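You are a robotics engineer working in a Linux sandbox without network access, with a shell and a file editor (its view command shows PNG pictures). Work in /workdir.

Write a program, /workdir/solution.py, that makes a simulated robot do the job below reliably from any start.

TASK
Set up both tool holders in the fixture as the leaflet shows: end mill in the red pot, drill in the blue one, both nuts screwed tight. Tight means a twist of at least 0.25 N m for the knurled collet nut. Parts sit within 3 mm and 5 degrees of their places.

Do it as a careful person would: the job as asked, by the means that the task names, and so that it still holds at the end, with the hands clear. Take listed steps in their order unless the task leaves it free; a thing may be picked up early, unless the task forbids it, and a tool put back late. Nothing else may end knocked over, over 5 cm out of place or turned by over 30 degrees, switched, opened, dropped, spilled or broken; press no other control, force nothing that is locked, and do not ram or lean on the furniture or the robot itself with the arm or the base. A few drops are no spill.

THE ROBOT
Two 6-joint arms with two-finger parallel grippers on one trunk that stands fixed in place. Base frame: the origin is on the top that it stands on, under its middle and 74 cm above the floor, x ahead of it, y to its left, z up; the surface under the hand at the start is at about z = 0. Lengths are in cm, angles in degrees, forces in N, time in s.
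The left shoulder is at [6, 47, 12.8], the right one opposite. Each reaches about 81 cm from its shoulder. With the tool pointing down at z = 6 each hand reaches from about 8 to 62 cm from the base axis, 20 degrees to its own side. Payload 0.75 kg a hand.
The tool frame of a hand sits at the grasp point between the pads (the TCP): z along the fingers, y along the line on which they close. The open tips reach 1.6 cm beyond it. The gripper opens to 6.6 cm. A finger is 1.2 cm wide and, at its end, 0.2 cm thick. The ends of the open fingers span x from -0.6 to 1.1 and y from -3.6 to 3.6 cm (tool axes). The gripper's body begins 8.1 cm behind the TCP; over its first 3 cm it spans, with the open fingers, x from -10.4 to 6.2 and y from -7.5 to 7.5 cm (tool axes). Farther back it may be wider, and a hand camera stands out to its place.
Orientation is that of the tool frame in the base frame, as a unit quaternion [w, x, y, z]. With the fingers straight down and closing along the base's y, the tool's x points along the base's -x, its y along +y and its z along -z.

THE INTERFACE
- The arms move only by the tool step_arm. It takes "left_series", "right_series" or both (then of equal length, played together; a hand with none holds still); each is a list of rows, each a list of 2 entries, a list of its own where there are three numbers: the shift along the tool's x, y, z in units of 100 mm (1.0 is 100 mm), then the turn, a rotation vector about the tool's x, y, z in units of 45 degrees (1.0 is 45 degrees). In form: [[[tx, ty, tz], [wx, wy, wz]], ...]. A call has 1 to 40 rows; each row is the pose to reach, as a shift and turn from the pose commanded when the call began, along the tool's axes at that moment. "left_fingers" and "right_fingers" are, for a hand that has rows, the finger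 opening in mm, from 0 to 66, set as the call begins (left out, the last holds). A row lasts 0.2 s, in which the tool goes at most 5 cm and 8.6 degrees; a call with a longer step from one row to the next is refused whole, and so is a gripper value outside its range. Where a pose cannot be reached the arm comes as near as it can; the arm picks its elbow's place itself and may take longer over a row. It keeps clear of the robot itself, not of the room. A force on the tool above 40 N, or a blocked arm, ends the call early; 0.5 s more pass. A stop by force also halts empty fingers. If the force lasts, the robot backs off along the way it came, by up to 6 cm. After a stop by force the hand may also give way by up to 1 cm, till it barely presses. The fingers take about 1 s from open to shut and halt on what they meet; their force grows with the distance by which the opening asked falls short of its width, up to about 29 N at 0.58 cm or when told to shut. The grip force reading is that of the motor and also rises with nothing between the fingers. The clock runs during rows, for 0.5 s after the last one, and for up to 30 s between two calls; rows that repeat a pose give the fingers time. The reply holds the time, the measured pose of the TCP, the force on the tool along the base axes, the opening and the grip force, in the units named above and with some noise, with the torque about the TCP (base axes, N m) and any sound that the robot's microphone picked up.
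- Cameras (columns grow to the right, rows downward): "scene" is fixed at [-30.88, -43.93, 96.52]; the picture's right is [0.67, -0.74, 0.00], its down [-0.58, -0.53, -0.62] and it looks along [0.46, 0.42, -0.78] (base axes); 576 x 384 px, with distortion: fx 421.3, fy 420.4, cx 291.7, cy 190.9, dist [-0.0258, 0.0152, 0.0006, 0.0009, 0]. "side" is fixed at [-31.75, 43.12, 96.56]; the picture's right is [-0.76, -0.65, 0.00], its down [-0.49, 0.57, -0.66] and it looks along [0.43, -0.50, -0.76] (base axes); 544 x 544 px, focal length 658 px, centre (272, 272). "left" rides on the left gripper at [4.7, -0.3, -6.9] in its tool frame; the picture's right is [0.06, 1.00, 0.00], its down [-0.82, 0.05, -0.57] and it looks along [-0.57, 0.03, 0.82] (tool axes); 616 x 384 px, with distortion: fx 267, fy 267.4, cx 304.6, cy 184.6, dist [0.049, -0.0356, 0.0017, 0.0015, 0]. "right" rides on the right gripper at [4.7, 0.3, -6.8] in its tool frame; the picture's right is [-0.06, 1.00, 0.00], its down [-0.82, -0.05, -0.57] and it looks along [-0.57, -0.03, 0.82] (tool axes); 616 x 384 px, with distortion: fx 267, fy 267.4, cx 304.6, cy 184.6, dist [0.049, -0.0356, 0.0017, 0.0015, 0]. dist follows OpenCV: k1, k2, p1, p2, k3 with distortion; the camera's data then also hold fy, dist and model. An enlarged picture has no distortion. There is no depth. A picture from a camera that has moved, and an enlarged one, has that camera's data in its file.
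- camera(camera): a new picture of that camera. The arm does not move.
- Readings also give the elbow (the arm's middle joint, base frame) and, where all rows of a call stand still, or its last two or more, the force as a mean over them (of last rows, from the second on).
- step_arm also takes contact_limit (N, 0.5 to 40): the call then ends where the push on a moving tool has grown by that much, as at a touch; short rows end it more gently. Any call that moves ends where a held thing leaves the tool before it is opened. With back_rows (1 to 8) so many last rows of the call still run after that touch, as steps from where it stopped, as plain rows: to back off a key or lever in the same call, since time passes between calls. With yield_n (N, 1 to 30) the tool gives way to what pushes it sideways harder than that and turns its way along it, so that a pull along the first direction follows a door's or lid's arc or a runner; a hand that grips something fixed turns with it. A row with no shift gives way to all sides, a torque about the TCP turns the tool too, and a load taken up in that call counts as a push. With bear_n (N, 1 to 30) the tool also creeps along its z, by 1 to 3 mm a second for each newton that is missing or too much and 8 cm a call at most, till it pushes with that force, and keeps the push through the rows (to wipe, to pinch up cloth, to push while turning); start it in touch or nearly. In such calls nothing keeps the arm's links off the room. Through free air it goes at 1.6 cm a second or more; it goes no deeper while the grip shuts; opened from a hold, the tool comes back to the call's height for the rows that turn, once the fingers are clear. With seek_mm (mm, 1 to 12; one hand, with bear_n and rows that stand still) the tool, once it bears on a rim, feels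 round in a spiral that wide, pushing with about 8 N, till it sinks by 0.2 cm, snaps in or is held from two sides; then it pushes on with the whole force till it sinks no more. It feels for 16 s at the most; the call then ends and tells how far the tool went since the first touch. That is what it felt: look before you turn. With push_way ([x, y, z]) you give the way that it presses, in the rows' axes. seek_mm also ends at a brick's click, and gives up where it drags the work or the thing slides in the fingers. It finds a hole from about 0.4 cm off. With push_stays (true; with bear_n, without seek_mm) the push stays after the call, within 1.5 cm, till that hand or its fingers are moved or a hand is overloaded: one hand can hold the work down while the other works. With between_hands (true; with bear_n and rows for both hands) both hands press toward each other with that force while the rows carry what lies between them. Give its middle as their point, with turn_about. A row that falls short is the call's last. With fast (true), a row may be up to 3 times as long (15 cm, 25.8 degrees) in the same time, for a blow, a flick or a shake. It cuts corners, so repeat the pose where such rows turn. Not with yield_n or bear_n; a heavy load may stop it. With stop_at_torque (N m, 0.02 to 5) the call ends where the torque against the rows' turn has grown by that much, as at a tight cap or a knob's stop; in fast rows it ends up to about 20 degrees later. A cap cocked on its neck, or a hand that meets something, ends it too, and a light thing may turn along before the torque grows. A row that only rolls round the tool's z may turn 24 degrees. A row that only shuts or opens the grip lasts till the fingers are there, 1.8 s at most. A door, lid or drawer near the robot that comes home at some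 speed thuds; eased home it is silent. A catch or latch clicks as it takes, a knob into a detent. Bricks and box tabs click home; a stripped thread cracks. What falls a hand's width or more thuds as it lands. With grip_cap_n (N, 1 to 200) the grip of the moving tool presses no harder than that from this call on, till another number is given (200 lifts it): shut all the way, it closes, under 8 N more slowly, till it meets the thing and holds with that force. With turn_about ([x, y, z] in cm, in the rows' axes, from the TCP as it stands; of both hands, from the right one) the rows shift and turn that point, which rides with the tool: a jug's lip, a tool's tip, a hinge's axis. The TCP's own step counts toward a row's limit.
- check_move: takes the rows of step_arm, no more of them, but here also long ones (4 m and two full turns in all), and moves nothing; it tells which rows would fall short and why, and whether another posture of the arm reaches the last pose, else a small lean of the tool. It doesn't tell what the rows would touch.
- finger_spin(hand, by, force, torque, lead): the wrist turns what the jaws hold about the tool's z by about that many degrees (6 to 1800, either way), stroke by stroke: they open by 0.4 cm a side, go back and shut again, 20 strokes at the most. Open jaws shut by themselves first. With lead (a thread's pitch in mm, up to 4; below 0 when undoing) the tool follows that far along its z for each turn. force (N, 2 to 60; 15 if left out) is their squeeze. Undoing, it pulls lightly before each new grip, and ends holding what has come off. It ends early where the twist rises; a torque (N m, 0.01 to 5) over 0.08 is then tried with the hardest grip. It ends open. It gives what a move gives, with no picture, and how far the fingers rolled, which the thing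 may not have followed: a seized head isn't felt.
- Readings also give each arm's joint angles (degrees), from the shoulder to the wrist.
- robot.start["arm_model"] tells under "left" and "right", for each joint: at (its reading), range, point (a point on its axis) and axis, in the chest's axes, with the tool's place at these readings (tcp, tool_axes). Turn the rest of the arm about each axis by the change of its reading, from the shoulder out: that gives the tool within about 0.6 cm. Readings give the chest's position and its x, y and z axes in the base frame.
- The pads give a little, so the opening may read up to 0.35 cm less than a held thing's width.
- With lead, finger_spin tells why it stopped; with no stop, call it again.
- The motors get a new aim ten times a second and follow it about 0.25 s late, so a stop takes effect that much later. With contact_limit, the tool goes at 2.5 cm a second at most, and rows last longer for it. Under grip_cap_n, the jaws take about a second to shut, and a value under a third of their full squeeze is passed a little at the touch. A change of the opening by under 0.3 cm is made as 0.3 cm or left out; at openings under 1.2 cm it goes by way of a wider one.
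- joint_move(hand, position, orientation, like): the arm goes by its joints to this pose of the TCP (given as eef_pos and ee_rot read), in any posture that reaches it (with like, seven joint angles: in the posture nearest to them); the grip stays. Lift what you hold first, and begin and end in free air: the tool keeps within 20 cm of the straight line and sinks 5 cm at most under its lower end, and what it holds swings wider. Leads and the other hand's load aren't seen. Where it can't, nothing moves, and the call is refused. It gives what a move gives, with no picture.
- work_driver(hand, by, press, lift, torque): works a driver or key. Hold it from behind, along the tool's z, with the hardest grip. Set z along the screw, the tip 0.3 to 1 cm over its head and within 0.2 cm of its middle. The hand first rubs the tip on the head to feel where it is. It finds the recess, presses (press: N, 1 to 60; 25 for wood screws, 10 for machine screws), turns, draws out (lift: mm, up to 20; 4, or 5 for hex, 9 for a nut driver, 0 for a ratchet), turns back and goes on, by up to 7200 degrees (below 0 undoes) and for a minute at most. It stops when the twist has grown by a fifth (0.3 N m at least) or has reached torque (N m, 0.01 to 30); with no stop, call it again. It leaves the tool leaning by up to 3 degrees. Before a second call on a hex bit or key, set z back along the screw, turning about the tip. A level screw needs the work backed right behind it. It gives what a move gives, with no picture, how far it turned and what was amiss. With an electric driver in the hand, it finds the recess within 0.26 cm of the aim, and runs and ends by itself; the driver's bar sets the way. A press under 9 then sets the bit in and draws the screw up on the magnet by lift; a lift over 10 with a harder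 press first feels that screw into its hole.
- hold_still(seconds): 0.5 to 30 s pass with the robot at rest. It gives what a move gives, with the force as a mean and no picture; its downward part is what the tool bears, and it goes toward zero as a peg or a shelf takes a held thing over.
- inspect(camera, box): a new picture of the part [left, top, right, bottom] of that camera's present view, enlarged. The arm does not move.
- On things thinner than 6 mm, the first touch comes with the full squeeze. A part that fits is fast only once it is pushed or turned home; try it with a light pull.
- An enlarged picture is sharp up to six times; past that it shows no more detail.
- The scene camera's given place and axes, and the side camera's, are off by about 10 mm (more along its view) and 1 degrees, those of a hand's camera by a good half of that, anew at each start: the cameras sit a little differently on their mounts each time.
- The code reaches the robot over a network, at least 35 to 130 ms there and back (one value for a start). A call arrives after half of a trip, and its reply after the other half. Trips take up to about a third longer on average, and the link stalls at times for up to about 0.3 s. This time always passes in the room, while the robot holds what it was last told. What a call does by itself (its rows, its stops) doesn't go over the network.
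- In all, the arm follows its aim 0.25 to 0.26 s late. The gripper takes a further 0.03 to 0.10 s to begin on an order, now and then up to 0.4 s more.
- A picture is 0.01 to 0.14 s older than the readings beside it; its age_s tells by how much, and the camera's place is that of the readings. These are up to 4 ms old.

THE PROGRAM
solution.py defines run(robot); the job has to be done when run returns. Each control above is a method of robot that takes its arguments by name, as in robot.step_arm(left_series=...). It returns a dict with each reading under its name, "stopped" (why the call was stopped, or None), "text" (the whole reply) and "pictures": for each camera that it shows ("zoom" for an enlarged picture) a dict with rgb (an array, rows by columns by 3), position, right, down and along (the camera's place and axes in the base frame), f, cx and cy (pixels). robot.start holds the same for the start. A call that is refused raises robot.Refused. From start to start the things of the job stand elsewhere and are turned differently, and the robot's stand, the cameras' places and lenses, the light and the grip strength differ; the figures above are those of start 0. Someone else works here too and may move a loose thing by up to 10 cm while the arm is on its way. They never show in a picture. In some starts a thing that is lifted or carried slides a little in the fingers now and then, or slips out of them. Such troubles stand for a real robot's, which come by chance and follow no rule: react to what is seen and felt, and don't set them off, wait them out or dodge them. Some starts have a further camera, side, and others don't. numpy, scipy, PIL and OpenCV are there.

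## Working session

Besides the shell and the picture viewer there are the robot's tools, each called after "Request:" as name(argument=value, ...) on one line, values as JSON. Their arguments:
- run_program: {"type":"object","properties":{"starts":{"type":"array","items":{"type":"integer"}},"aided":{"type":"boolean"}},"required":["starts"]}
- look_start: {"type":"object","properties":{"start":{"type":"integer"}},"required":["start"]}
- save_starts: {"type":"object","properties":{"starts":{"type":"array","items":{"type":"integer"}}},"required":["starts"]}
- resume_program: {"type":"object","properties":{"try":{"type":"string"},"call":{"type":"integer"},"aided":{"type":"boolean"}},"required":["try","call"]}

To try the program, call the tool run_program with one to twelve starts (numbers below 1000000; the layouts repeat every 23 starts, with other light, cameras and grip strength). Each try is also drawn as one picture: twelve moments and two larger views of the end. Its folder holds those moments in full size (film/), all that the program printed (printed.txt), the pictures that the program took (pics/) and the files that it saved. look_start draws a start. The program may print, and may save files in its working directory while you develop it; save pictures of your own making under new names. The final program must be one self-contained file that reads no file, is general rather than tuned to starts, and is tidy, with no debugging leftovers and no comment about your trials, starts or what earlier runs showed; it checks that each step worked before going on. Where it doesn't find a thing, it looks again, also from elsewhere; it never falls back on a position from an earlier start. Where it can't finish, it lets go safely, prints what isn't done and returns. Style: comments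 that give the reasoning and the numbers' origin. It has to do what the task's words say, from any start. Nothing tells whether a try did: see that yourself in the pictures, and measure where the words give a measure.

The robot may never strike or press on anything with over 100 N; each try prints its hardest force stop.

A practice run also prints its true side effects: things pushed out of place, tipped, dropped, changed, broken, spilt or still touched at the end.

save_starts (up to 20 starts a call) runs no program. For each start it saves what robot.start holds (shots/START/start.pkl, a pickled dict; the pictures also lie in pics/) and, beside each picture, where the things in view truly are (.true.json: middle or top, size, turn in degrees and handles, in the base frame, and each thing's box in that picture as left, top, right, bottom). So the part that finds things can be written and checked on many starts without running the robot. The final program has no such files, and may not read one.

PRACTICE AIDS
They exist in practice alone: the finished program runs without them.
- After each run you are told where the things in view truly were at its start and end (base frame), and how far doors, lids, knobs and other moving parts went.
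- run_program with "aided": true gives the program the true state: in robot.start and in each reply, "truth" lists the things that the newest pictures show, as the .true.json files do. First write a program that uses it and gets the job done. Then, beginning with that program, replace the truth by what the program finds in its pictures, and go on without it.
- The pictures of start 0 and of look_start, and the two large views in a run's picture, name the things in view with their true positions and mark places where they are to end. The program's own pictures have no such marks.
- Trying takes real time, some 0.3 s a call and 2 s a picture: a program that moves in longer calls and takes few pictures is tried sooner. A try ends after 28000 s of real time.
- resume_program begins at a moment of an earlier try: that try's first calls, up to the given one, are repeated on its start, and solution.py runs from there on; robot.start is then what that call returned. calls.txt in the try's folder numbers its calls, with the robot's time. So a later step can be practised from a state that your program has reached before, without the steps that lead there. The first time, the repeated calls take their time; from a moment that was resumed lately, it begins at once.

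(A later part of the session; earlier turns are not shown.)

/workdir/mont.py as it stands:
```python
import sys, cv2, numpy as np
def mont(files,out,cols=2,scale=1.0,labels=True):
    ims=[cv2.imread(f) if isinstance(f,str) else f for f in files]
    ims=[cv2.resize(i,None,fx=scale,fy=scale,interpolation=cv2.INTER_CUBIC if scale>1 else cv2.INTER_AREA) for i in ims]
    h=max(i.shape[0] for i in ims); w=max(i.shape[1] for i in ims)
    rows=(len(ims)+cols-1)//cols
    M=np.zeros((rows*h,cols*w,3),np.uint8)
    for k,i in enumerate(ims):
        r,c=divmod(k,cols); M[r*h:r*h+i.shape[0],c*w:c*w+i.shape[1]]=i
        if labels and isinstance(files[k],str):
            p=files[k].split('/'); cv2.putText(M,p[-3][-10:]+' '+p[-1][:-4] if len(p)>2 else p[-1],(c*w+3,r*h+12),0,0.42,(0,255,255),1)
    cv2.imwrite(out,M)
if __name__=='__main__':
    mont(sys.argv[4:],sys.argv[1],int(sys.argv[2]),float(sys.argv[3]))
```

```bash
cd /workdir && cat exp/base.py && cat exp/eng.py
```

```text
import numpy as np, pickle, time, cv2
from scipy.spatial.transform import Rotation as Rot
np.set_printoptions(precision=2,suppress=True,linewidth=160)
def Rq(q): return Rot.from_quat([q[1],q[2],q[3],q[0]]).as_matrix()
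def qR(R):
    q=Rot.from_matrix(R).as_quat(); return [q[3],q[0],q[1],q[2]]
def rv(v): return Rot.from_rotvec(v).as_matrix()
def vr(R): return Rot.from_matrix(R).as_rotvec()
def Rz(a): return rv([0,0,np.radians(a)])
def Ry(a): return rv([0,np.radians(a),0])
def Rx(a): return rv([np.radians(a),0,0])
SH={'left':np.array([6,47,12.8]),'right':np.array([6,-47,12.8])}
SG={'left':np.array([-1,1,1,-1,1,-1]),'right':np.ones(6)}
def fk(h,q7):
    q=np.array(q7)[[0,1,3,4,5,6]]*SG[h]
    R=Rz(q[0])@Ry(q[1]); p=SH[h]+R@[5.955,0,30]
    R=R@Ry(q[2]); p=p+R@[0,0,30]
    R=R@Rz(q[3])@Ry(q[4])@Rz(q[5]); return p+R@[0,0,20],R
def down(h,p,pitch=180,roll=0):
    d=np.array(p)-SH[h]
    return Rz(np.degrees(np.arctan2(d[1],d[0])))@Ry(pitch)@Rz(roll)
class Bot:
    def __init__(s,robot):
        s.r=robot; s.log=[]; s.last=robot.start; s.npic=0
        s.log.append(('start',{},s.strip(robot.start)))
        s.cmd={h:(np.array(s.last[h+'_eef_pos'],float),Rq(s.last[h+'_ee_rot'])) for h in SH}
    def strip(s,r):
        o={k:v for k,v in r.items() if k!='pictures'}
        o['pictures']={c:{k:v for k,v in p.items() if k!='rgb'} for c,p in (r.get('pictures') or {}).items()}
        return o
    def call(s,name,**kw):
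        t=time.time()
        r=getattr(s.r,name)(**kw)
        o=s.strip(r); o['real']=time.time()-t; o['cmd']=dict(s.cmd)
        s.log.append((name,kw,o))
        if 'left_eef_pos' in r: s.last=r
        return r
    def save(s): pickle.dump(s.log,open('log.pkl','wb'))
    def pose(s,h): return np.array(s.last[h+'_eef_pos']),Rq(s.last[h+'_ee_rot'])
    def move(s,h,p=None,R=None,step=2.5,ang=7,hold=2,grip=None,**kw):
        p0,R0=s.cmd[h]; p=p0 if p is None else np.array(p,float); R=R0 if R is None else R
        d=R0.T@(p-p0); w=vr(R0.T@R)
        n=int(max(1,np.ceil(np.linalg.norm(d)/step),np.ceil(np.degrees(np.linalg.norm(w))/ang)))
        if n>36:
            s.move(h,(p0+p)/2,R0@rv(w/2),step,ang,0,grip,**kw); return s.move(h,p,R,step,ang,hold,grip,**kw)
        ts=list(np.arange(1,n+1)/n)+[1]*hold
        rows=[[list(map(float,d*t/10)),list(map(float,w*t/(np.pi/4)))] for t in ts]
        kw[h+'_series']=rows
        if grip is not None: kw[h+'_fingers']=grip
        s.cmd[h]=(p,R)
        r=s.call('step_arm',**kw)
        pm,Rm=s.pose(h)
        print(len(s.log)-1,h,'cmd',p,'err',pm-p,np.degrees(vr(Rm@R.T)),'F',r[h+'_ft_force'],'M',r[h+'_moment'],'w',r[h+'_grip_width'],r[h+'_grasp_force'],'q',r[h+'_joint angles'],r['stopped'],list(r.get('pictures') or []),'t',r['time'],round(s.log[-1][2]['real'],1))
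        return r
def ik(h,p,R,near=None):
    w=np.array(p)-20*R[:,2]-SH[h]
    q0=np.arctan2(w[1],w[0]); r=np.hypot(w[0],w[1]); d=np.linalg.norm(w)
    L1=np.hypot(5.955,30); a0=np.arctan2(5.955,30)
    c=(d*d+L1*L1-900)/(2*d*L1)
    if abs(c)>1: return None
    u=np.arctan2(r,w[2])-np.arccos(c)
    f=np.arctan2(r-L1*np.sin(u),w[2]-L1*np.cos(u))
    q0,q1,q2=np.degrees([q0,u-a0,f-u+a0])
    M=(Rz(q0)@Ry(q1+q2)).T@R
    out=[]
    for s in (1,-1):
        q4=s*np.degrees(np.arccos(np.clip(M[2,2],-1,1)))
        q3=np.degrees(np.arctan2(s*M[1,2],s*M[0,2])); q5=np.degrees(np.arctan2(s*M[2,1],-s*M[2,0]))
        out.append(np.array([q0,q1,q2,q3,q4,q5]))
    if near is None: near=np.array([0,0,0,0,90,0])
    return min(out,key=lambda q:np.abs(q-near)[3:].sum())
def fk6(h,q):
    q=np.array(q)*SG[h]; return fk(h,[q[0],q[1],0,q[2],q[3],q[4],q[5]])
def jmove(s,h,p,R,hold=2,grip=None,**kw):
    p0,R0=s.cmd[h]; qa=np.array(s.last[h+'_joint angles'])[[0,1,3,4,5,6]]*SG[h]
    qa=ik(h,p0,R0,qa); qb=ik(h,p,R,qa); pass
    n=2
    while True:
        P=[fk6(h,qa+(qb-qa)*t) for t in np.linspace(0,1,n+1)]
        if all(np.linalg.norm(a[0]-b[0])<3 and np.degrees(np.linalg.norm(vr(a[1].T@b[1])))<7.5 for a,b in zip(P,P[1:])): break
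        n+=1
    P=P[1:]+[P[-1]]*hold
    while P:
        p0,R0=s.cmd[h]; A,P=P[:40],P[40:]
        k=dict(kw); k[h+'_series']=[[list(map(float,R0.T@(a-p0)/10)),list(map(float,vr(R0.T@B)/(np.pi/4)))] for a,B in A]
        if grip is not None: k[h+'_fingers']=grip
        s.cmd[h]=A[-1]; r=s.call('step_arm',**k)
        pm,Rm=s.pose(h)
        print(len(s.log)-1,h,'cmd',s.cmd[h][0],'err',pm-s.cmd[h][0],np.degrees(vr(Rm@s.cmd[h][1].T)),'F',r[h+'_ft_force'],'w',r[h+'_grip_width'],r['stopped'])
        if r['stopped']: s.cmd[h]=s.pose(h); break
    return r
Bot.jmove=jmove
def look_zoom(s,cam,X,half,pic=None):
    p=s.call('camera',camera=cam)['pictures'][cam] if pic is None else pic
    d=np.array(X)-p['position']; z=d@p['along']; u=p['cx']+p['f']*(d@p['right'])/z; v=p['cy']+p['f']*(d@p['down'])/z
    H,W=p['rgb'].shape[:2]; hv=p['f']*half/z; hu=hv*W/H
    box=[int(np.clip(u-hu,0,W-20)),int(np.clip(v-hv,0,H-20)),int(np.clip(u+hu,20,W)),int(np.clip(v+hv,20,H))]
    return s.call('inspect',camera=cam,box=box)
Bot.zoom=look_zoom
import numpy as np, cv2, json, pickle, glob
from scipy.spatial.transform import Rotation as Rot
from scipy.optimize import least_squares
from scipy.ndimage import map_coordinates
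np.set_printoptions(precision=2,suppress=True,linewidth=170)
def rv(v): return Rot.from_rotvec(v).as_matrix()
def vr(R): return Rot.from_matrix(R).as_rotvec()
def Rz(a): return rv([0,0,np.radians(a)])
def pose(R=np.eye(3),p=(0,0,0)):
    T=np.eye(4); T[:3,:3]=R; T[:3,3]=p; return T
def inv(T): return pose(T[:3,:3].T,-T[:3,:3].T@T[:3,3])
def ap(T,P): return np.asarray(P)@T[:3,:3].T+T[:3,3]
def twist(x): return pose(rv(x[3:6]),x[:3])
class View:
        j=json.load(open(path[:-4]+'.json')); im=cv2.imread(path)
        s.f=j['f']; s.c=np.array([j['cx'],j['cy']])
        if 'dist' in j:
            K=np.array([[j['f'],0,j['cx']],[0,j['fy'],j['cy']],[0,0,1]]); K2=K.copy(); K2[1,1]=j['f']
            im=cv2.undistort(im,K,np.array(j['dist'],float),None,K2)
        s.bgr=im; s.img=cv2.GaussianBlur(im.astype(np.float32),(0,0),0.8)
        R=np.array([j['right'],j['down'],j['along']]).T; R=Rot.from_matrix(R).as_matrix()
        s.T=pose(R,j['position']); s.T0=s.T.copy(); s.path=path
    def proj(s,Pc): return s.f*Pc[...,:2]/Pc[...,2:]+s.c
def ring(x,y,z,r,n=48):
    a=np.arange(n)*2*np.pi/n; c,s=np.cos(a),np.sin(a)
    return np.c_[x+r*c,y+r*s,np.full(n,z)],np.c_[-s,c,0*a]
def seg(a,b,n=8):
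    a,b=np.array(a,float),np.array(b,float); t=(np.arange(n)+.5)/n
    return a+np.outer(t,b-a),np.tile((b-a)/np.linalg.norm(b-a),(n,1))
def wall(C,x,y,z0,r0,z1,r1,n=8):
    k=(r1-r0)/(z1-z0); rho=np.hypot(C[0]-x,C[1]-y); f=np.arctan2(C[1]-y,C[0]-x); d=np.arccos(np.clip((r0+k*(C[2]-z0))/rho,-1,1))
    return [seg([x+r0*np.cos(a),y+r0*np.sin(a),z0],[x+r1*np.cos(a),y+r1*np.sin(a),z1],n) for a in (f+d,f-d)]
def box(lo,hi,n=4,m=0.0):
    o=[]
    for ax in range(3):
        for i in (0,1):
            for j in (0,1):
                a=np.array(lo,float); b=np.array(hi,float); u,v=(ax+1)%3,(ax+2)%3
                a[u]=b[u]=(lo,hi)[i][u]; a[v]=b[v]=(lo,hi)[j][v]; a[ax]+=m; b[ax]-=m
                o.append(seg(a,b,n))
    return o
def cat(L): return np.vstack([a for a,b in L]),np.vstack([b for a,b in L])
def visible(P,C,inside):
    d=C-P; L=np.linalg.norm(d,axis=1,keepdims=True); d/=L
    t=np.geomspace(0.08,20,50)
    Q=P[:,None]+d[:,None]*t[None,:,None]
    return ~(inside(Q)&(t<L)).any(1)
def search(v,uv,n,L,thr=2.5):
    t=np.arange(-L-1,L+1.01,0.5); tg=np.c_[-n[:,1],n[:,0]]
    prof=0
    for o in (-1.5,0,1.5):
        Q=(uv[:,None]+n[:,None]*t[None,:,None]+tg[:,None]*o).astype(np.float32)
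        prof=prof+cv2.remap(v.img,Q[...,0],Q[...,1],cv2.INTER_LINEAR,borderMode=cv2.BORDER_REPLICATE)/3
    g=np.linalg.norm(prof[:,2:]-prof[:,:-2],axis=2); t=t[1:-1]
    pk=(g[:,1:-1]>=g[:,:-2])&(g[:,1:-1]>g[:,2:])&(g[:,1:-1]>thr)
    sc=np.where(pk,np.minimum(g[:,1:-1],20)*np.exp(-.5*(t[1:-1]/(0.6*L))**2),0); k=sc.argmax(1)+1; i=np.arange(len(k))
    a,b,c=g[i,k-1],g[i,k],g[i,k+1]
    return t[k]+0.25*(a-c)/np.minimum(a-2*b+c,-1e-6), sc.max(1)>0
def match(v,T,model,par,L):
    C=inv(T)[:3,3]; P,D,inside=model(par,C)
    Pc=ap(T,P); uv=v.proj(Pc); tg=v.proj(ap(T,P+0.01*D))-uv; tg/=np.linalg.norm(tg,axis=1,keepdims=True)+1e-9
    n=np.c_[tg[:,1],-tg[:,0]]; H,W=v.img.shape[:2]
    ok=visible(P,C,inside)&(Pc[:,2]>1)&(uv>3).all(1)&(uv<[W-4,H-4]).all(1)
    if getattr(v,'mask',None) is not None:
        i=np.clip(uv.round().astype(int),0,[W-1,H-1]); ok&=v.mask[i[:,1],i[:,0]]==0
    idx=np.flatnonzero(ok); d,f=search(v,uv[idx],n[idx],L)
    return idx[f],n[idx[f]],(uv[idx]+n[idx]*d[:,None])[f],idx
def draw(v,T,model,par,scale=2,im=None):
    if im is None: im=cv2.resize((255*(v.bgr/255.)**0.7).astype(np.uint8),None,fx=scale,fy=scale,interpolation=cv2.INTER_CUBIC)
    C=inv(T)[:3,3]; P,D,inside=model(par,C); ok=visible(P,C,inside)&(ap(T,P)[:,2]>1)
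    for u in (v.proj(ap(T,P[ok]))+.5)*scale-.5: cv2.circle(im,tuple(np.clip(u*16,-1e6,1e6).round().astype(int).tolist()),14,(0,255,255),-1,cv2.LINE_AA,4)
    return im
def fit(views,Ts,model,par,free,Ls=(10,6,4,3,2,2),prior=None):
    Ts=[T.copy() for T in Ts]; par=dict(par)
    for L in Ls:
        M=[match(v,T,model,par,L) for v,T in zip(views,Ts)]
        Cs=[inv(T)[:3,3] for T in Ts]
        def res(x):
            p=dict(par); p.update({k:par[k]+x[6*len(Ts)+i] for i,k in enumerate(free)}); r=[]
            for i,(v,T,(idx,n,q,_)) in enumerate(zip(views,Ts,M)):
                P=model(p,Cs[i])[0][idx]; r.append(((v.proj(ap(T@twist(x[6*i:6*i+6]),P))-q)*n).sum(1))
            return np.concatenate(r+[x*1.0])
        s=least_squares(res,np.zeros(6*len(Ts)+len(free)),loss='cauchy',f_scale=max(0.5,L/4),max_nfev=8)
        Ts=[T@twist(s.x[6*i:6*i+6]) for i,T in enumerate(Ts)]; par.update({k:par[k]+s.x[6*len(Ts)+i] for i,k in enumerate(free)})
    return Ts,par,np.median(np.abs(s.fun))
FIX=dict(s=4.5,R=3.2,top=9.0,ch=0.1,b1=8.3,b0=5.6,rb=1.6,rc=1.72,k0=1.9,k1=3.3,kw=0.7,kt=10.0,t=1.2,lx=3.5,ly0=-5.1,ly1=-3.7,bx=8.8,by=4.3,br=0.6)
def fixture(p,C):
    L=[]
    for x in (-p['s'],p['s']):
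        L+=[ring(x,0,p['top'],p['R']-p['ch']),ring(x,0,p['b1'],p['R']),ring(x,0,p['b0'],p['R']),ring(x,0,p['t'],p['R']),ring(x,0,p['top']-(p['rc']-p['rb']),p['rb'],32),ring(x,0,p['top'],p['rc'],32)]
        L+=wall(C,x,0,p['t'],p['R'],p['top'],p['R'],12)
        L+=box([x+p['k0'],-p['kw'],p['top']],[x+p['k1'],p['kw'],p['kt']],3,.15)+box([x-p['k1'],-p['kw'],p['top']],[x-p['k0'],p['kw'],p['kt']],3,.15)
    for z in (0,p['t']):
        L+=[seg([-9,y,z],[9,y,z],20) for y in (-5.5,5.5)]+[seg([x,-4.5,z],[x,4.5,z],12) for x in (-10,10)]
    L+=[seg([-p['lx'],y,p['t']+.01],[p['lx'],y,p['t']+.01],10) for y in (p['ly0'],p['ly1'])]+[seg([x,p['ly0'],p['t']+.01],[x,p['ly1'],p['t']+.01],4) for x in (-p['lx'],p['lx'])]
    def inside(Q):
        x,y,z=np.abs(Q[...,0]),np.abs(Q[...,1]),Q[...,2]; dx=np.abs(x-p['s']); r=np.hypot(dx,y); e=0.015
        return ((x<10-e)&(y<5.5-e)&(z<p['t']-e))|((r<np.minimum(p['R'],p['R']-p['ch']+p['top']-z)-e)&(r>np.maximum(p['rb'],p['rc']-p['top']+z)+e)&(z<p['top']-e))|((dx>p['k0']+e)&(dx<p['k1']-e)&(y<p['kw']-e)&(z<p['kt']-e))
    return (*cat(L),inside)
HOL=dict(h0=0.25,h1=0.5,hr=0.55,nr=0.35,c0=1.8,c1=2.3,cr=0.82,r0=0.88,g=7.14,r1=1.59,f0=7.3,f1=9.3,fr=2.3,v0=8.0,v1=8.7,nr2=1.58,t0=11.6,tr=1.6,br=1.3,sw=0.8,sd=1.63,e=0.1)
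def holder(p,C):
    L=wall(C,0,0,p['h1']+.35,p['nr'],p['c0'],p['nr'],5)+wall(C,0,0,p['c0'],p['cr'],p['c1'],p['cr'],3)+wall(C,0,0,p['h0'],p['hr'],p['h1'],p['hr'],2)
    L+=wall(C,0,0,p['c1'],p['r0'],p['g'],p['r1'],14)+wall(C,0,0,p['f1'],p['nr2'],p['t0']-.2,p['nr2'],8)+wall(C,0,0,p['t0'],p['tr'],12.8,p['tr'],5)
    L+=wall(C,0,0,p['f0'],p['fr'],p['v0'],p['fr'],3)+wall(C,0,0,p['v1'],p['fr'],p['f1'],p['fr'],3)
    L+=[ring(0,0,0,p['hr']-p['h0'],16),ring(0,0,p['c1'],p['r0'],24),ring(0,0,p['c0'],p['cr'],24),ring(0,0,p['f0'],p['r1']),ring(0,0,p['f1'],p['nr2']),ring(0,0,12.9,p['tr']-p['e']),ring(0,0,12.9,p['br'])]
    a=np.linspace(0.4,np.pi-0.4,20); a=np.r_[a,a+np.pi]
    for z in (p['f0'],p['v0'],p['v1'],p['f1']): L.append((np.c_[p['fr']*np.cos(a),p['fr']*np.sin(a),0*a+z],np.c_[-np.sin(a),np.cos(a),0*a]))
    xs=np.sqrt(p['fr']**2-p['sw']**2)
    for sx in (1,-1):
        for sy in (1,-1):
            y=sy*p['sw']; L+=[seg([sx*p['sd'],y,z],[sx*xs,y,z],3) for z in (p['f0'],p['f1'])]+[seg([sx*xs,y,p['f0']],[sx*xs,y,p['v0']],3),seg([sx*xs,y,p['v1']],[sx*xs,y,p['f1']],3)]
    zs=[0,p['h0'],p['h1'],p['h1']+.2,p['c0'],p['c0']+.001,p['c1'],p['c1']+.001,p['g'],p['f0'],p['f0']+.001,p['v0'],(p['v0']+p['v1'])/2,p['v1'],p['f1'],p['f1']+.001,12.8,12.9]
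    rs=[p['hr']-p['h0'],p['hr'],p['hr'],p['nr'],p['nr'],p['cr'],p['cr'],p['r0'],p['r1'],p['r1'],p['fr'],p['fr'],1.9,p['fr'],p['fr'],p['nr2'],p['nr2'],p['tr']-p['e']]
    def inside(Q):
        r=np.hypot(Q[...,0],Q[...,1]); z=Q[...,2]
        return (r<np.interp(z,zs,rs,0,0)-.015)&~((z>10)&(r<p['br']+.015))&~((np.abs(Q[...,1])<p['sw']+.015)&(np.abs(Q[...,0])>p['sd']-.015))
    return (*cat(L),inside)
def Rq(q): return Rot.from_quat([q[1],q[2],q[3],q[0]]).as_matrix()
def load_run(d):
    L=pickle.load(open(d+'/log.pkl','rb')); files=[f for f in sorted(glob.glob(d+'/pics/*.png')) if not f.split('/')[-1].startswith('000')]
    out=[]; last=L[0][2]; k=0
    for n,kw,o in L[1:]:
        if 'left_eef_pos' in o: last=o
        if n in('camera','inspect'):
            v=View(files[k]); k+=1; v.cam=kw['camera']; v.read=last; v.truth=o.get('truth'); out.append(v)
            if v.cam in('left','right'):
                v.tool=pose(Rq(last[v.cam+'_ee_rot']),last[v.cam+'_eef_pos']); v.w=last[v.cam+'_grip_width']; v.q=np.array(last[v.cam+'_joint angles'])
    return out,L
FIN=dict(sy=0.05,xa=0.6,xb=-0.6,sb=-0.3,ox=0.3,oy=0.3,th=0.2,dw=0.0,w=6.6)
def fingers(p,C):
    L=[]
    for s in (1,-1):
        y=s*(p['w']/2+p['dw']); b=np.array([p['xb'],y,1.6]); a=np.array([p['xa'],y+s*p['th'],1.6])
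        L+=[seg([p['xa']-.1,y,1.6],b+[.1,0,0],8),seg(b+np.array([p['sb'],s*p['sy'],-1])*.15,b+np.array([p['sb'],s*p['sy'],-1])*5,24),seg(a+np.array([p['ox'],s*p['oy'],-1])*.1,a+np.array([p['ox'],s*p['oy'],-1])*2.5,20),seg([p['xa'],y,1.6],a,2)]
    return (*cat(L),lambda Q:np.zeros(Q.shape[:-1],bool))
def chamfer(v,nb=8,cap=12):
    g=[(cv2.Sobel(v.img[...,c],cv2.CV_32F,1,0)/8,cv2.Sobel(v.img[...,c],cv2.CV_32F,0,1)/8) for c in range(3)]
    m=np.array([a*a+b*b for a,b in g]).argmax(0); gx=np.choose(m,[a for a,b in g]); gy=np.choose(m,[b for a,b in g])
    e=cv2.Canny((gx*40).astype(np.int16),(gy*40).astype(np.int16),50,110,L2gradient=True)>0
    ang=np.arctan2(gy,gx)%np.pi/np.pi*nb
    return np.array([cv2.distanceTransform((~(e&(np.abs((ang-k+nb/2)%nb-nb/2)<0.8))).astype(np.uint8),cv2.DIST_L2,3) for k in range(nb)])
def score(v,D,Ts,P,Tn,cap):
    Pc=np.einsum('kij,nj->kni',Ts[:,:3,:3],P)+Ts[:,None,:3,3]; uv=v.proj(Pc); t=v.proj(Pc+0.01*np.einsum('kij,nj->kni',Ts[:,:3,:3],Tn))-uv
    b=np.round((np.arctan2(t[...,1],t[...,0])+np.pi/2)/np.pi*len(D)).astype(int)%len(D); H,W=D.shape[1:]
    i=uv.round().astype(int); ok=(i>=0).all(-1)&(i<[W,H]).all(-1); i=np.clip(i,0,[W-1,H-1])
    if getattr(v,'mask',None) is not None: ok&=v.mask[i[...,1],i[...,0]]==0
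    return np.where(ok,np.minimum(D[b,i[...,1],i[...,0]],cap),0.6*cap).mean(1)/cap
def twists(X):
    T=np.tile(np.eye(4),(len(X),1,1)); T[:,:3,:3]=Rot.from_rotvec(X[:,3:]).as_matrix(); T[:,:3,3]=X[:,:3]; return T
def coarse(v,A,B,sig,model,par,n=3000,rng=np.random.default_rng(0)):
    """best x with object-in-camera = A @ twist(x) @ B"""
    D=chamfer(v); C=inv(A@B)[:3,3]; P,Tn,ins=model(par,C); ok=np.flatnonzero(visible(P,C,ins)); ok=rng.choice(ok,min(160,len(ok)),False); P,Tn=P[ok],Tn[ok]
    X=rng.normal(size=(n,6))*sig
    for cap,k,s in ((16,30,.3),(10,20,.18),(7,10,.1),(5,5,.06),(4,3,.04),(3,1,0)):
        sc=score(v,D,A@twists(X)@B,P,Tn,cap); o=np.argsort(sc)[:k]; best=X[o]
        X=np.vstack([best,np.repeat(best,900//k,0)+rng.normal(size=(900//k*k,6))*sig*s])
    return A@twist(best[0])@B,sc.min()
FIN=dict(sy=0.101,xa=0.9,xb=-0.1,sb=-0.364,ox=0.196,oy=0.445,th=0.169,dw=0.0,w=6.6)
def finger_mask(v,E,w,grow=5):
    m=np.zeros(v.img.shape[:2],np.uint8); T=inv(E)
    for s in (1,-1):
        for P in ([[.9,0,1.6],[-.1,0,1.6],[.9,.17,1.6],[-2.9,.78,-6.1],[1.8,2.2,-3.],[1.8,2.2,-5],[1.8,.5,-5],[-2.9,4,-6.1]],[[2.4,.4,-2.8],[2.4,6,-2.8],[-1,6,-5.5],[-1,.5,-5.5],[3.6,.6,-5],[3.6,4,-5]]):
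            P=(np.array(P)+[0,w/2,0])*[1,s,1]; Pc=ap(T,P); Pc[:,2]=np.maximum(Pc[:,2],.5)
            cv2.fillConvexPoly(m,cv2.convexHull(np.clip(v.proj(Pc),-2e4,2e4).astype(np.int32)),255)
    return cv2.dilate(m,np.ones((2*grow+1,)*2,np.uint8))
```

View /workdir/start0/pics/000_scene.png

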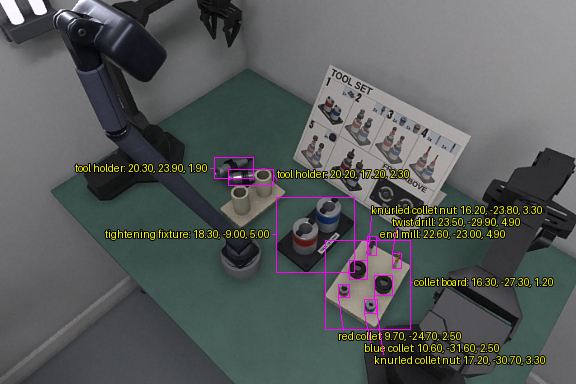

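View /workdir/start0/pics/000_side.png

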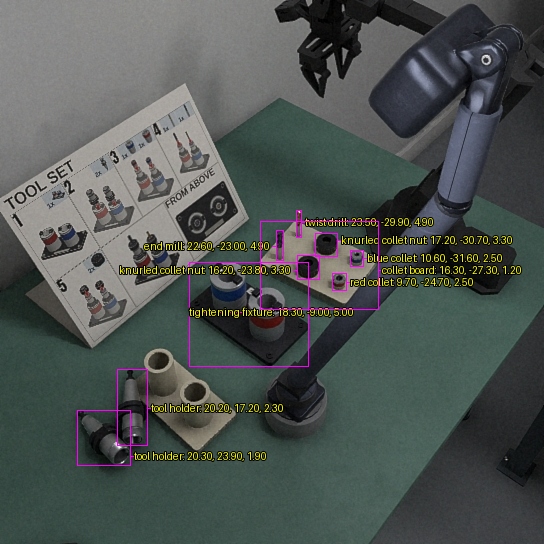

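```bash
cd /workdir && ls runs/004_start2/pics runs/003_start0/pics runs/002_start0/pics && cat exp/c1.py exp/f4.py && cat shots/0/pics/000_side.true.json | head -c 3500
```

```text
runs/002_start0/pics:
000_left.json
000_left.png
000_right.json
000_right.png
000_scene.json
000_scene.png
000_side.json
000_side.png
001_zoom.json
001_zoom.png
002_zoom.json
002_zoom.png
003_zoom.json
003_zoom.png
004_zoom.json
004_zoom.png
005_zoom.json
005_zoom.png
006_zoom.json
006_zoom.png
007_zoom.json
007_zoom.png
008_zoom.json
008_zoom.png
009_zoom.json
009_zoom.png

runs/003_start0/pics:
000_left.json
000_left.png
000_right.json
000_right.png
000_scene.json
000_scene.png
000_side.json
000_side.png
002_right.json
002_right.png
004_right.json
004_right.png
005_zoom.json
005_zoom.png
008_right.json
008_right.png
010_right.json
010_right.png
011_zoom.json
011_zoom.png
013_right.json
013_right.png
016_right.json
016_right.png
019_right.json
019_right.png
022_right.json
022_right.png
024_right.json
024_right.png
026_right.json
026_right.png
029_right.json
029_right.png
031_left.json
031_left.png
033_left.json
033_left.png
035_zoom.json
035_zoom.png
037_left.json
037_left.png
038_zoom.json
038_zoom.png
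039_zoom.json
039_zoom.png
040_side.json
040_side.png
041_scene.json
041_scene.png

runs/004_start2/pics:
000_left.json
000_left.png
000_right.json
000_right.png
000_scene.json
000_scene.png
000_side.json
000_side.png
002_left.json
002_left.png
003_zoom.json
003_zoom.png
006_left.json
006_left.png
007_zoom.json
007_zoom.png
009_left.json
009_left.png
010_zoom.json
010_zoom.png
013_left.json
013_left.png
014_zoom.json
014_zoom.png
016_left.json
016_left.png
017_zoom.json
017_zoom.png
020_left.json
020_left.png
021_zoom.json
021_zoom.png
023_left.json
023_left.png
024_zoom.json
024_zoom.png
026_left.json
026_left.png
027_zoom.json
027_zoom.png
030_left.json
030_left.png
031_zoom.json
031_zoom.png
033_scene.json
033_scene.png
034_zoom.json
034_zoom.png
035_side.json
035_side.png
036_zoom.json
036_zoom.png
037_scene.json
037_scene.png
038_zoom.json
038_zoom.png
import sys; sys.path[:0]=['/workdir/exp','/workdir']
from eng import *; from mont import mont
def sig(x): return 1/(1+np.exp(-np.clip(x,-30,30)))
def classes(rgb):
    l=np.log(cv2.GaussianBlur(rgb.astype(np.float32),(0,0),1.0)+4)
    u,v=l[...,0]-l[...,1],l[...,2]-l[...,1]
    g=(u<-0.22)&(u>-0.75)&(v<0.05)&(v>-0.4)&(l[...,1]>3.4)
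    G=np.median(l[g],0)
    l=l-G; u=l[...,0]-l[...,1]-0.40; v=l[...,2]-l[...,1]-0.15; y=l.mean(-1)
    green=sig((-0.24-u)/.03)*sig((0.1-v)/.04)
    red=sig((u-0.45)/.08)*sig((v+0.45)/.1); blue=sig((v-0.35)/.05)*sig((-0.15-u)/.05); gold=sig((-0.55-v)/.06)*sig((u+.05)/.05)
    rest=(1-green)*(1-red)*(1-blue)*(1-gold)
    dark=rest*sig((-0.35-y)/.08); cream=(rest-dark)*sig((u-v-0.11)/.02); steel=rest-dark-cream
    return dict(green=green,red=red,blue=blue,gold=gold,dark=dark,cream=cream,steel=steel),np.exp(G)-4,g.mean()
COL=dict(green=(0,140,0),red=(0,0,255),blue=(255,0,0),gold=(0,200,255),dark=(0,0,0),cream=(120,220,220),steel=(255,200,255))
ims=[]
fs=['runs/004_start2/pics/027_zoom.png','runs/004_start2/pics/038_zoom.png','runs/003_start0/pics/008_right.png','shots/5/pics/000_scene.png','shots/6/pics/000_scene.png','shots/16/pics/000_scene.png','shots/13/pics/000_scene.png',sorted(glob.glob('runs/005_start7/pics/*left.png'))[1],sorted(glob.glob('runs/005_start7/pics/*right.png'))[3]]
for f in fs:
    im=cv2.imread(f); c,G,fr=classes(im[...,::-1]); print(f,G,fr,np.log(G+4)-np.log(G[1]+4))
    ims+=[sum(c[k][...,None]*COL[k] for k in c).astype(np.uint8)]
mont(ims,'v/a.png',3)
for s in range(20):
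    print(s,end=' ')
    for cam in ('scene','side','left','right'):
        c,G,fr=classes(cv2.imread(f'shots/{s}/pics/000_{cam}.png')[...,::-1]); print(int(G[1]),(np.log(G+4)-np.log(G[1]+4))[[0,2]],end=' ')
    print()
import sys; sys.path[:0]=['/workdir/exp','/workdir']
from eng import *
import base
out,par=pickle.load(open('exp/cal.pkl','rb'))
def chain(h,q):
    Rz,Ry=base.Rz,base.Ry
    R0=Rz(q[0]); R1=R0@Ry(q[1]); e=base.SH[h]+R1@[5.955,0,30]; R2=R1@Ry(q[2]); w=e+R2@[0,0,30]; R3=R2@Rz(q[3]); R4=R3@Ry(q[4]); R5=R4@Rz(q[5]); p=w+R5@[0,0,20]
    ax=[R0[:,2],R0[:,1],R1[:,1],R2[:,2],R3[:,1],R4[:,2]]; pt=[base.SH[h],base.SH[h],e,w,w,w]
    ms=[(0.8,(base.SH[h]+e)/2+R1@[0,0,6],2),(0.75,e+R2@[0,0,16],4),(0.8,w+R5@[-1,0,10],6)]
    tau=np.array([sum(m*9.8*np.cross((c-pt[j])/100,[0,0,-1])@ax[j] for m,c,k in ms if j<k) for j in range(6)])
    return pose(R5,p),tau
for g in range(6):
    O=[o for o in out if o['g']==g]; h=O[0]['h']
    Q=[]
    for o in O:
        q=o['q'][[0,1,3,4,5,6]]*base.SG[h]; Q.append(base.ik(h,o['tool'][:3,3],o['tool'][:3,:3],q))
    tau=[chain(h,q)[1] for q in Q]
    lag=[base.ik(h,*o['cmd'],q)-q for o,q in zip(O,Q)]
    for name,use in (('offs+he',[1,0,1,0,0,0]),('+grav',[1,1,1,0,0,0]),('+base',[1,1,1,1,0,0]),('+gain',[1,1,1,1,1,0]),('+lag',[1,1,1,1,0,1])):
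        u=np.repeat(use,6)
        def res(x,full=True):
            x=x*u; r=[]
            for o,q,t,l in zip(O,Q,tau,lag):
                T=twist(x[18:24]*[1,1,1,.01745,.01745,.01745])@chain(h,q+x[:6]+x[6:12]*t+x[24:30]*(q-np.mean(Q,0))/60+x[30:]*l)[0]@twist(x[12:18]*[1,1,1,.01745,.01745,.01745])
                r.append(np.r_[(T[:3,3]-o['true'][:3,3])/.05,np.degrees(vr(T[:3,:3]@o['true'][:3,:3].T))/.15])
            return np.r_[np.ravel(r),x/np.r_[[4]*6,[1]*6,[.2]*3,[.4]*3,[.3]*6,[1]*6,[1]*6]] if full else np.array(r)*[.05,.05,.05,.15,.15,.15]
        s=least_squares(res,np.zeros(36),loss='soft_l1',max_nfev=15); r=res(s.x,False)
        print(g,name,'rms',np.sqrt((r**2).mean(0)),*[s.x[6*i:6*i+6] for i in range(6) if use[i] and (name in('offs+he','+grav') or i>2)])
{"time_s": 0.0, "things": [{"name": "tightening fixture", "centre": [18.3, -9.0, 5.0], "size": [20.0, 11.0, 10.0], "yaw": 0.0, "tilt": 0, "foot_top_z": [0.0, 10.0], "box": [189, 262, 308, 366]}, {"name": "tool holder", "centre": [20.2, 17.2, 2.3], "size": [4.3, 4.6, 12.9], "yaw": -130.0, "tilt": 90, "foot_top_z": [-0.7, 5.3], "box": [117, 369, 147, 445]}, {"name": "red collet", "centre": [9.7, -24.7, 2.5], "size": [2.4, 2.4, 3.4], "yaw": -82.0, "tilt": 0, "foot_top_z": [0.8, 4.2], "box": [332, 273, 346, 290]}, {"name": "end mill", "centre": [22.6, -23.0, 4.9], "size": [1.2, 1.2, 8.3], "yaw": -82.0, "tilt": 0, "foot_top_z": [0.8, 9.1], "box": [276, 230, 283, 260]}, {"name": "tool holder", "centre": [20.3, 23.9, 1.9], "size": [4.3, 4.6, 12.9], "yaw": -6.0, "tilt": 77, "foot_top_z": [-1.6, 5.5], "box": [77, 410, 130, 465]}, {"name": "blue collet", "centre": [10.6, -31.6, 2.5], "size": [2.4, 2.4, 3.4], "yaw": -82.0, "tilt": 0, "foot_top_z": [0.8, 4.2], "box": [350, 250, 363, 266]}, {"name": "twist drill", "centre":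 [23.5, -29.9, 4.9], "size": [0.8, 0.8, 8.2], "yaw": -82.0, "tilt": 0, "foot_top_z": [0.8, 9.0], "box": [296, 210, 301, 237]}, {"name": "knurled collet nut", "centre": [16.2, -23.8, 3.3], "size": [4.1, 4.1, 2.4], "yaw": -82.0, "tilt": 0, "foot_top_z": [2.1, 4.5], "box": [297, 255, 319, 279]}, {"name": "knurled collet nut", "centre": [17.2, -30.7, 3.3], "size": [4.1, 4.1, 2.4], "yaw": -82.0, "tilt": 0, "foot_top_z": [2.1, 4.5], "box": [315, 233, 337, 256]}, {"name": "collet board", "centre": [16.3, -27.3, 1.2], "size": [13.5, 19.0, 2.4], "yaw": -82.0, "tilt": 0, "foot_top_z": [0.0, 2.5], "box": [260, 221, 378, 309]}]}
```

```bash
cd /workdir && python3 mont.py v/a.png 3 1 runs/004_start2/pics/0{03,07,10,14,17,21,24,27,31}_zoom.png && python3 - <<'E'
import cv2,json,numpy as np
from mont import mont
ims=[]
for s in range(20):
    im=cv2.imread(f'shots/{s}/pics/000_side.png'); t=json.load(open(f'shots/{s}/pics/000_side.true.json'))['things']
    B=np.array([x['box'] for x in t if x['name'] in('tool holder','taper stand')]); 
    c=((B[:,:2].min(0)+B[:,2:].max(0))/2).astype(int); c=np.clip(c,95,544-95)
    a=im[c[1]-95:c[1]+95,c[0]-95:c[0]+95]; a=cv2.resize((255*(a/255.)**.7).astype(np.uint8),None,fx=2,fy=2,interpolation=cv2.INTER_CUBIC)
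    cv2.putText(a,str(s),(5,25),0,.8,(0,255,255),2); ims.append(a)
    print(s,[(x['centre'],x['tilt'],x['yaw']) for x in t if x['name']=='tool holder'])
mont(ims,'v/b.png',5)
E
```

```text
0 [([20.2, 17.2, 2.3], 90, -130.0), ([20.3, 23.9, 1.9], 77, -6.0)]
1 [([-0.9, 27.4, 2.1], 90, 58.0), ([31.0, 20.7, 2.1], 90, -66.0)]
2 [([9.0, 10.9, 2.3], 90, 99.0), ([26.7, 18.2, 2.1], 90, 98.0)]
3 [([8.2, 14.1, 6.4], 9, 140.0), ([13.5, 9.2, 2.0], 76, 108.0)]
4 [([7.7, 11.9, 6.5], 0, -36.0), ([16.1, 34.7, 2.1], 90, 16.0)]
5 [([5.0, 24.9, 2.3], 90, -131.0), ([13.9, 10.8, 2.1], 76, 73.0)]
6 [([10.1, 13.9, 3.1], 65, -69.0), ([29.2, 13.2, 2.3], 90, 1.0)]
7 [([-3.6, 24.7, 2.1], 90, -121.0), ([25.3, 12.3, 6.5], 0, -65.0)]
8 [([10.3, 20.9, 2.4], 97, -87.0), ([22.7, 15.8, 8.0], 0, -87.0)]
9 [([14.0, 12.9, 3.4], 90, 156.0), ([28.4, 35.6, 2.3], 90, -94.0)]
10 [([16.6, 11.3, 3.1], 65, -144.0), ([24.9, 9.9, 2.5], 94, 139.0)]
11 [([7.9, 4.5, 2.1], 90, -23.0), ([20.2, 16.7, 8.0], 0, -78.0)]
12 [([8.6, 12.8, 3.4], 90, 161.0), ([18.6, 8.4, 2.1], 90, 159.0)]
13 [([-5.0, 19.6, 2.3], 90, -5.0), ([19.2, 12.4, 2.1], 90, 2.0)]
14 [([10.9, 17.1, 6.5], 0, 69.0), ([18.9, 10.4, 2.3], 90, 85.0)]
15 [([12.3, 20.1, 6.4], 7, 117.0), ([26.6, 32.5, 2.1], 90, 153.0)]
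16 [([7.7, 26.8, 2.1], 76, -169.0), ([18.2, 5.8, 2.9], 83, -143.0)]
17 [([0.4, 29.8, 2.1], 90, -148.0), ([27.9, 22.9, 2.1], 90, -50.0)]
18 [([18.5, 20.7, 2.5], 99, -95.0), ([29.4, 5.6, 2.3], 90, 36.0)]
19 [([7.9, 9.6, 2.2], 84, 63.0), ([9.7, 26.6, 2.1], 90, -12.0)]
```

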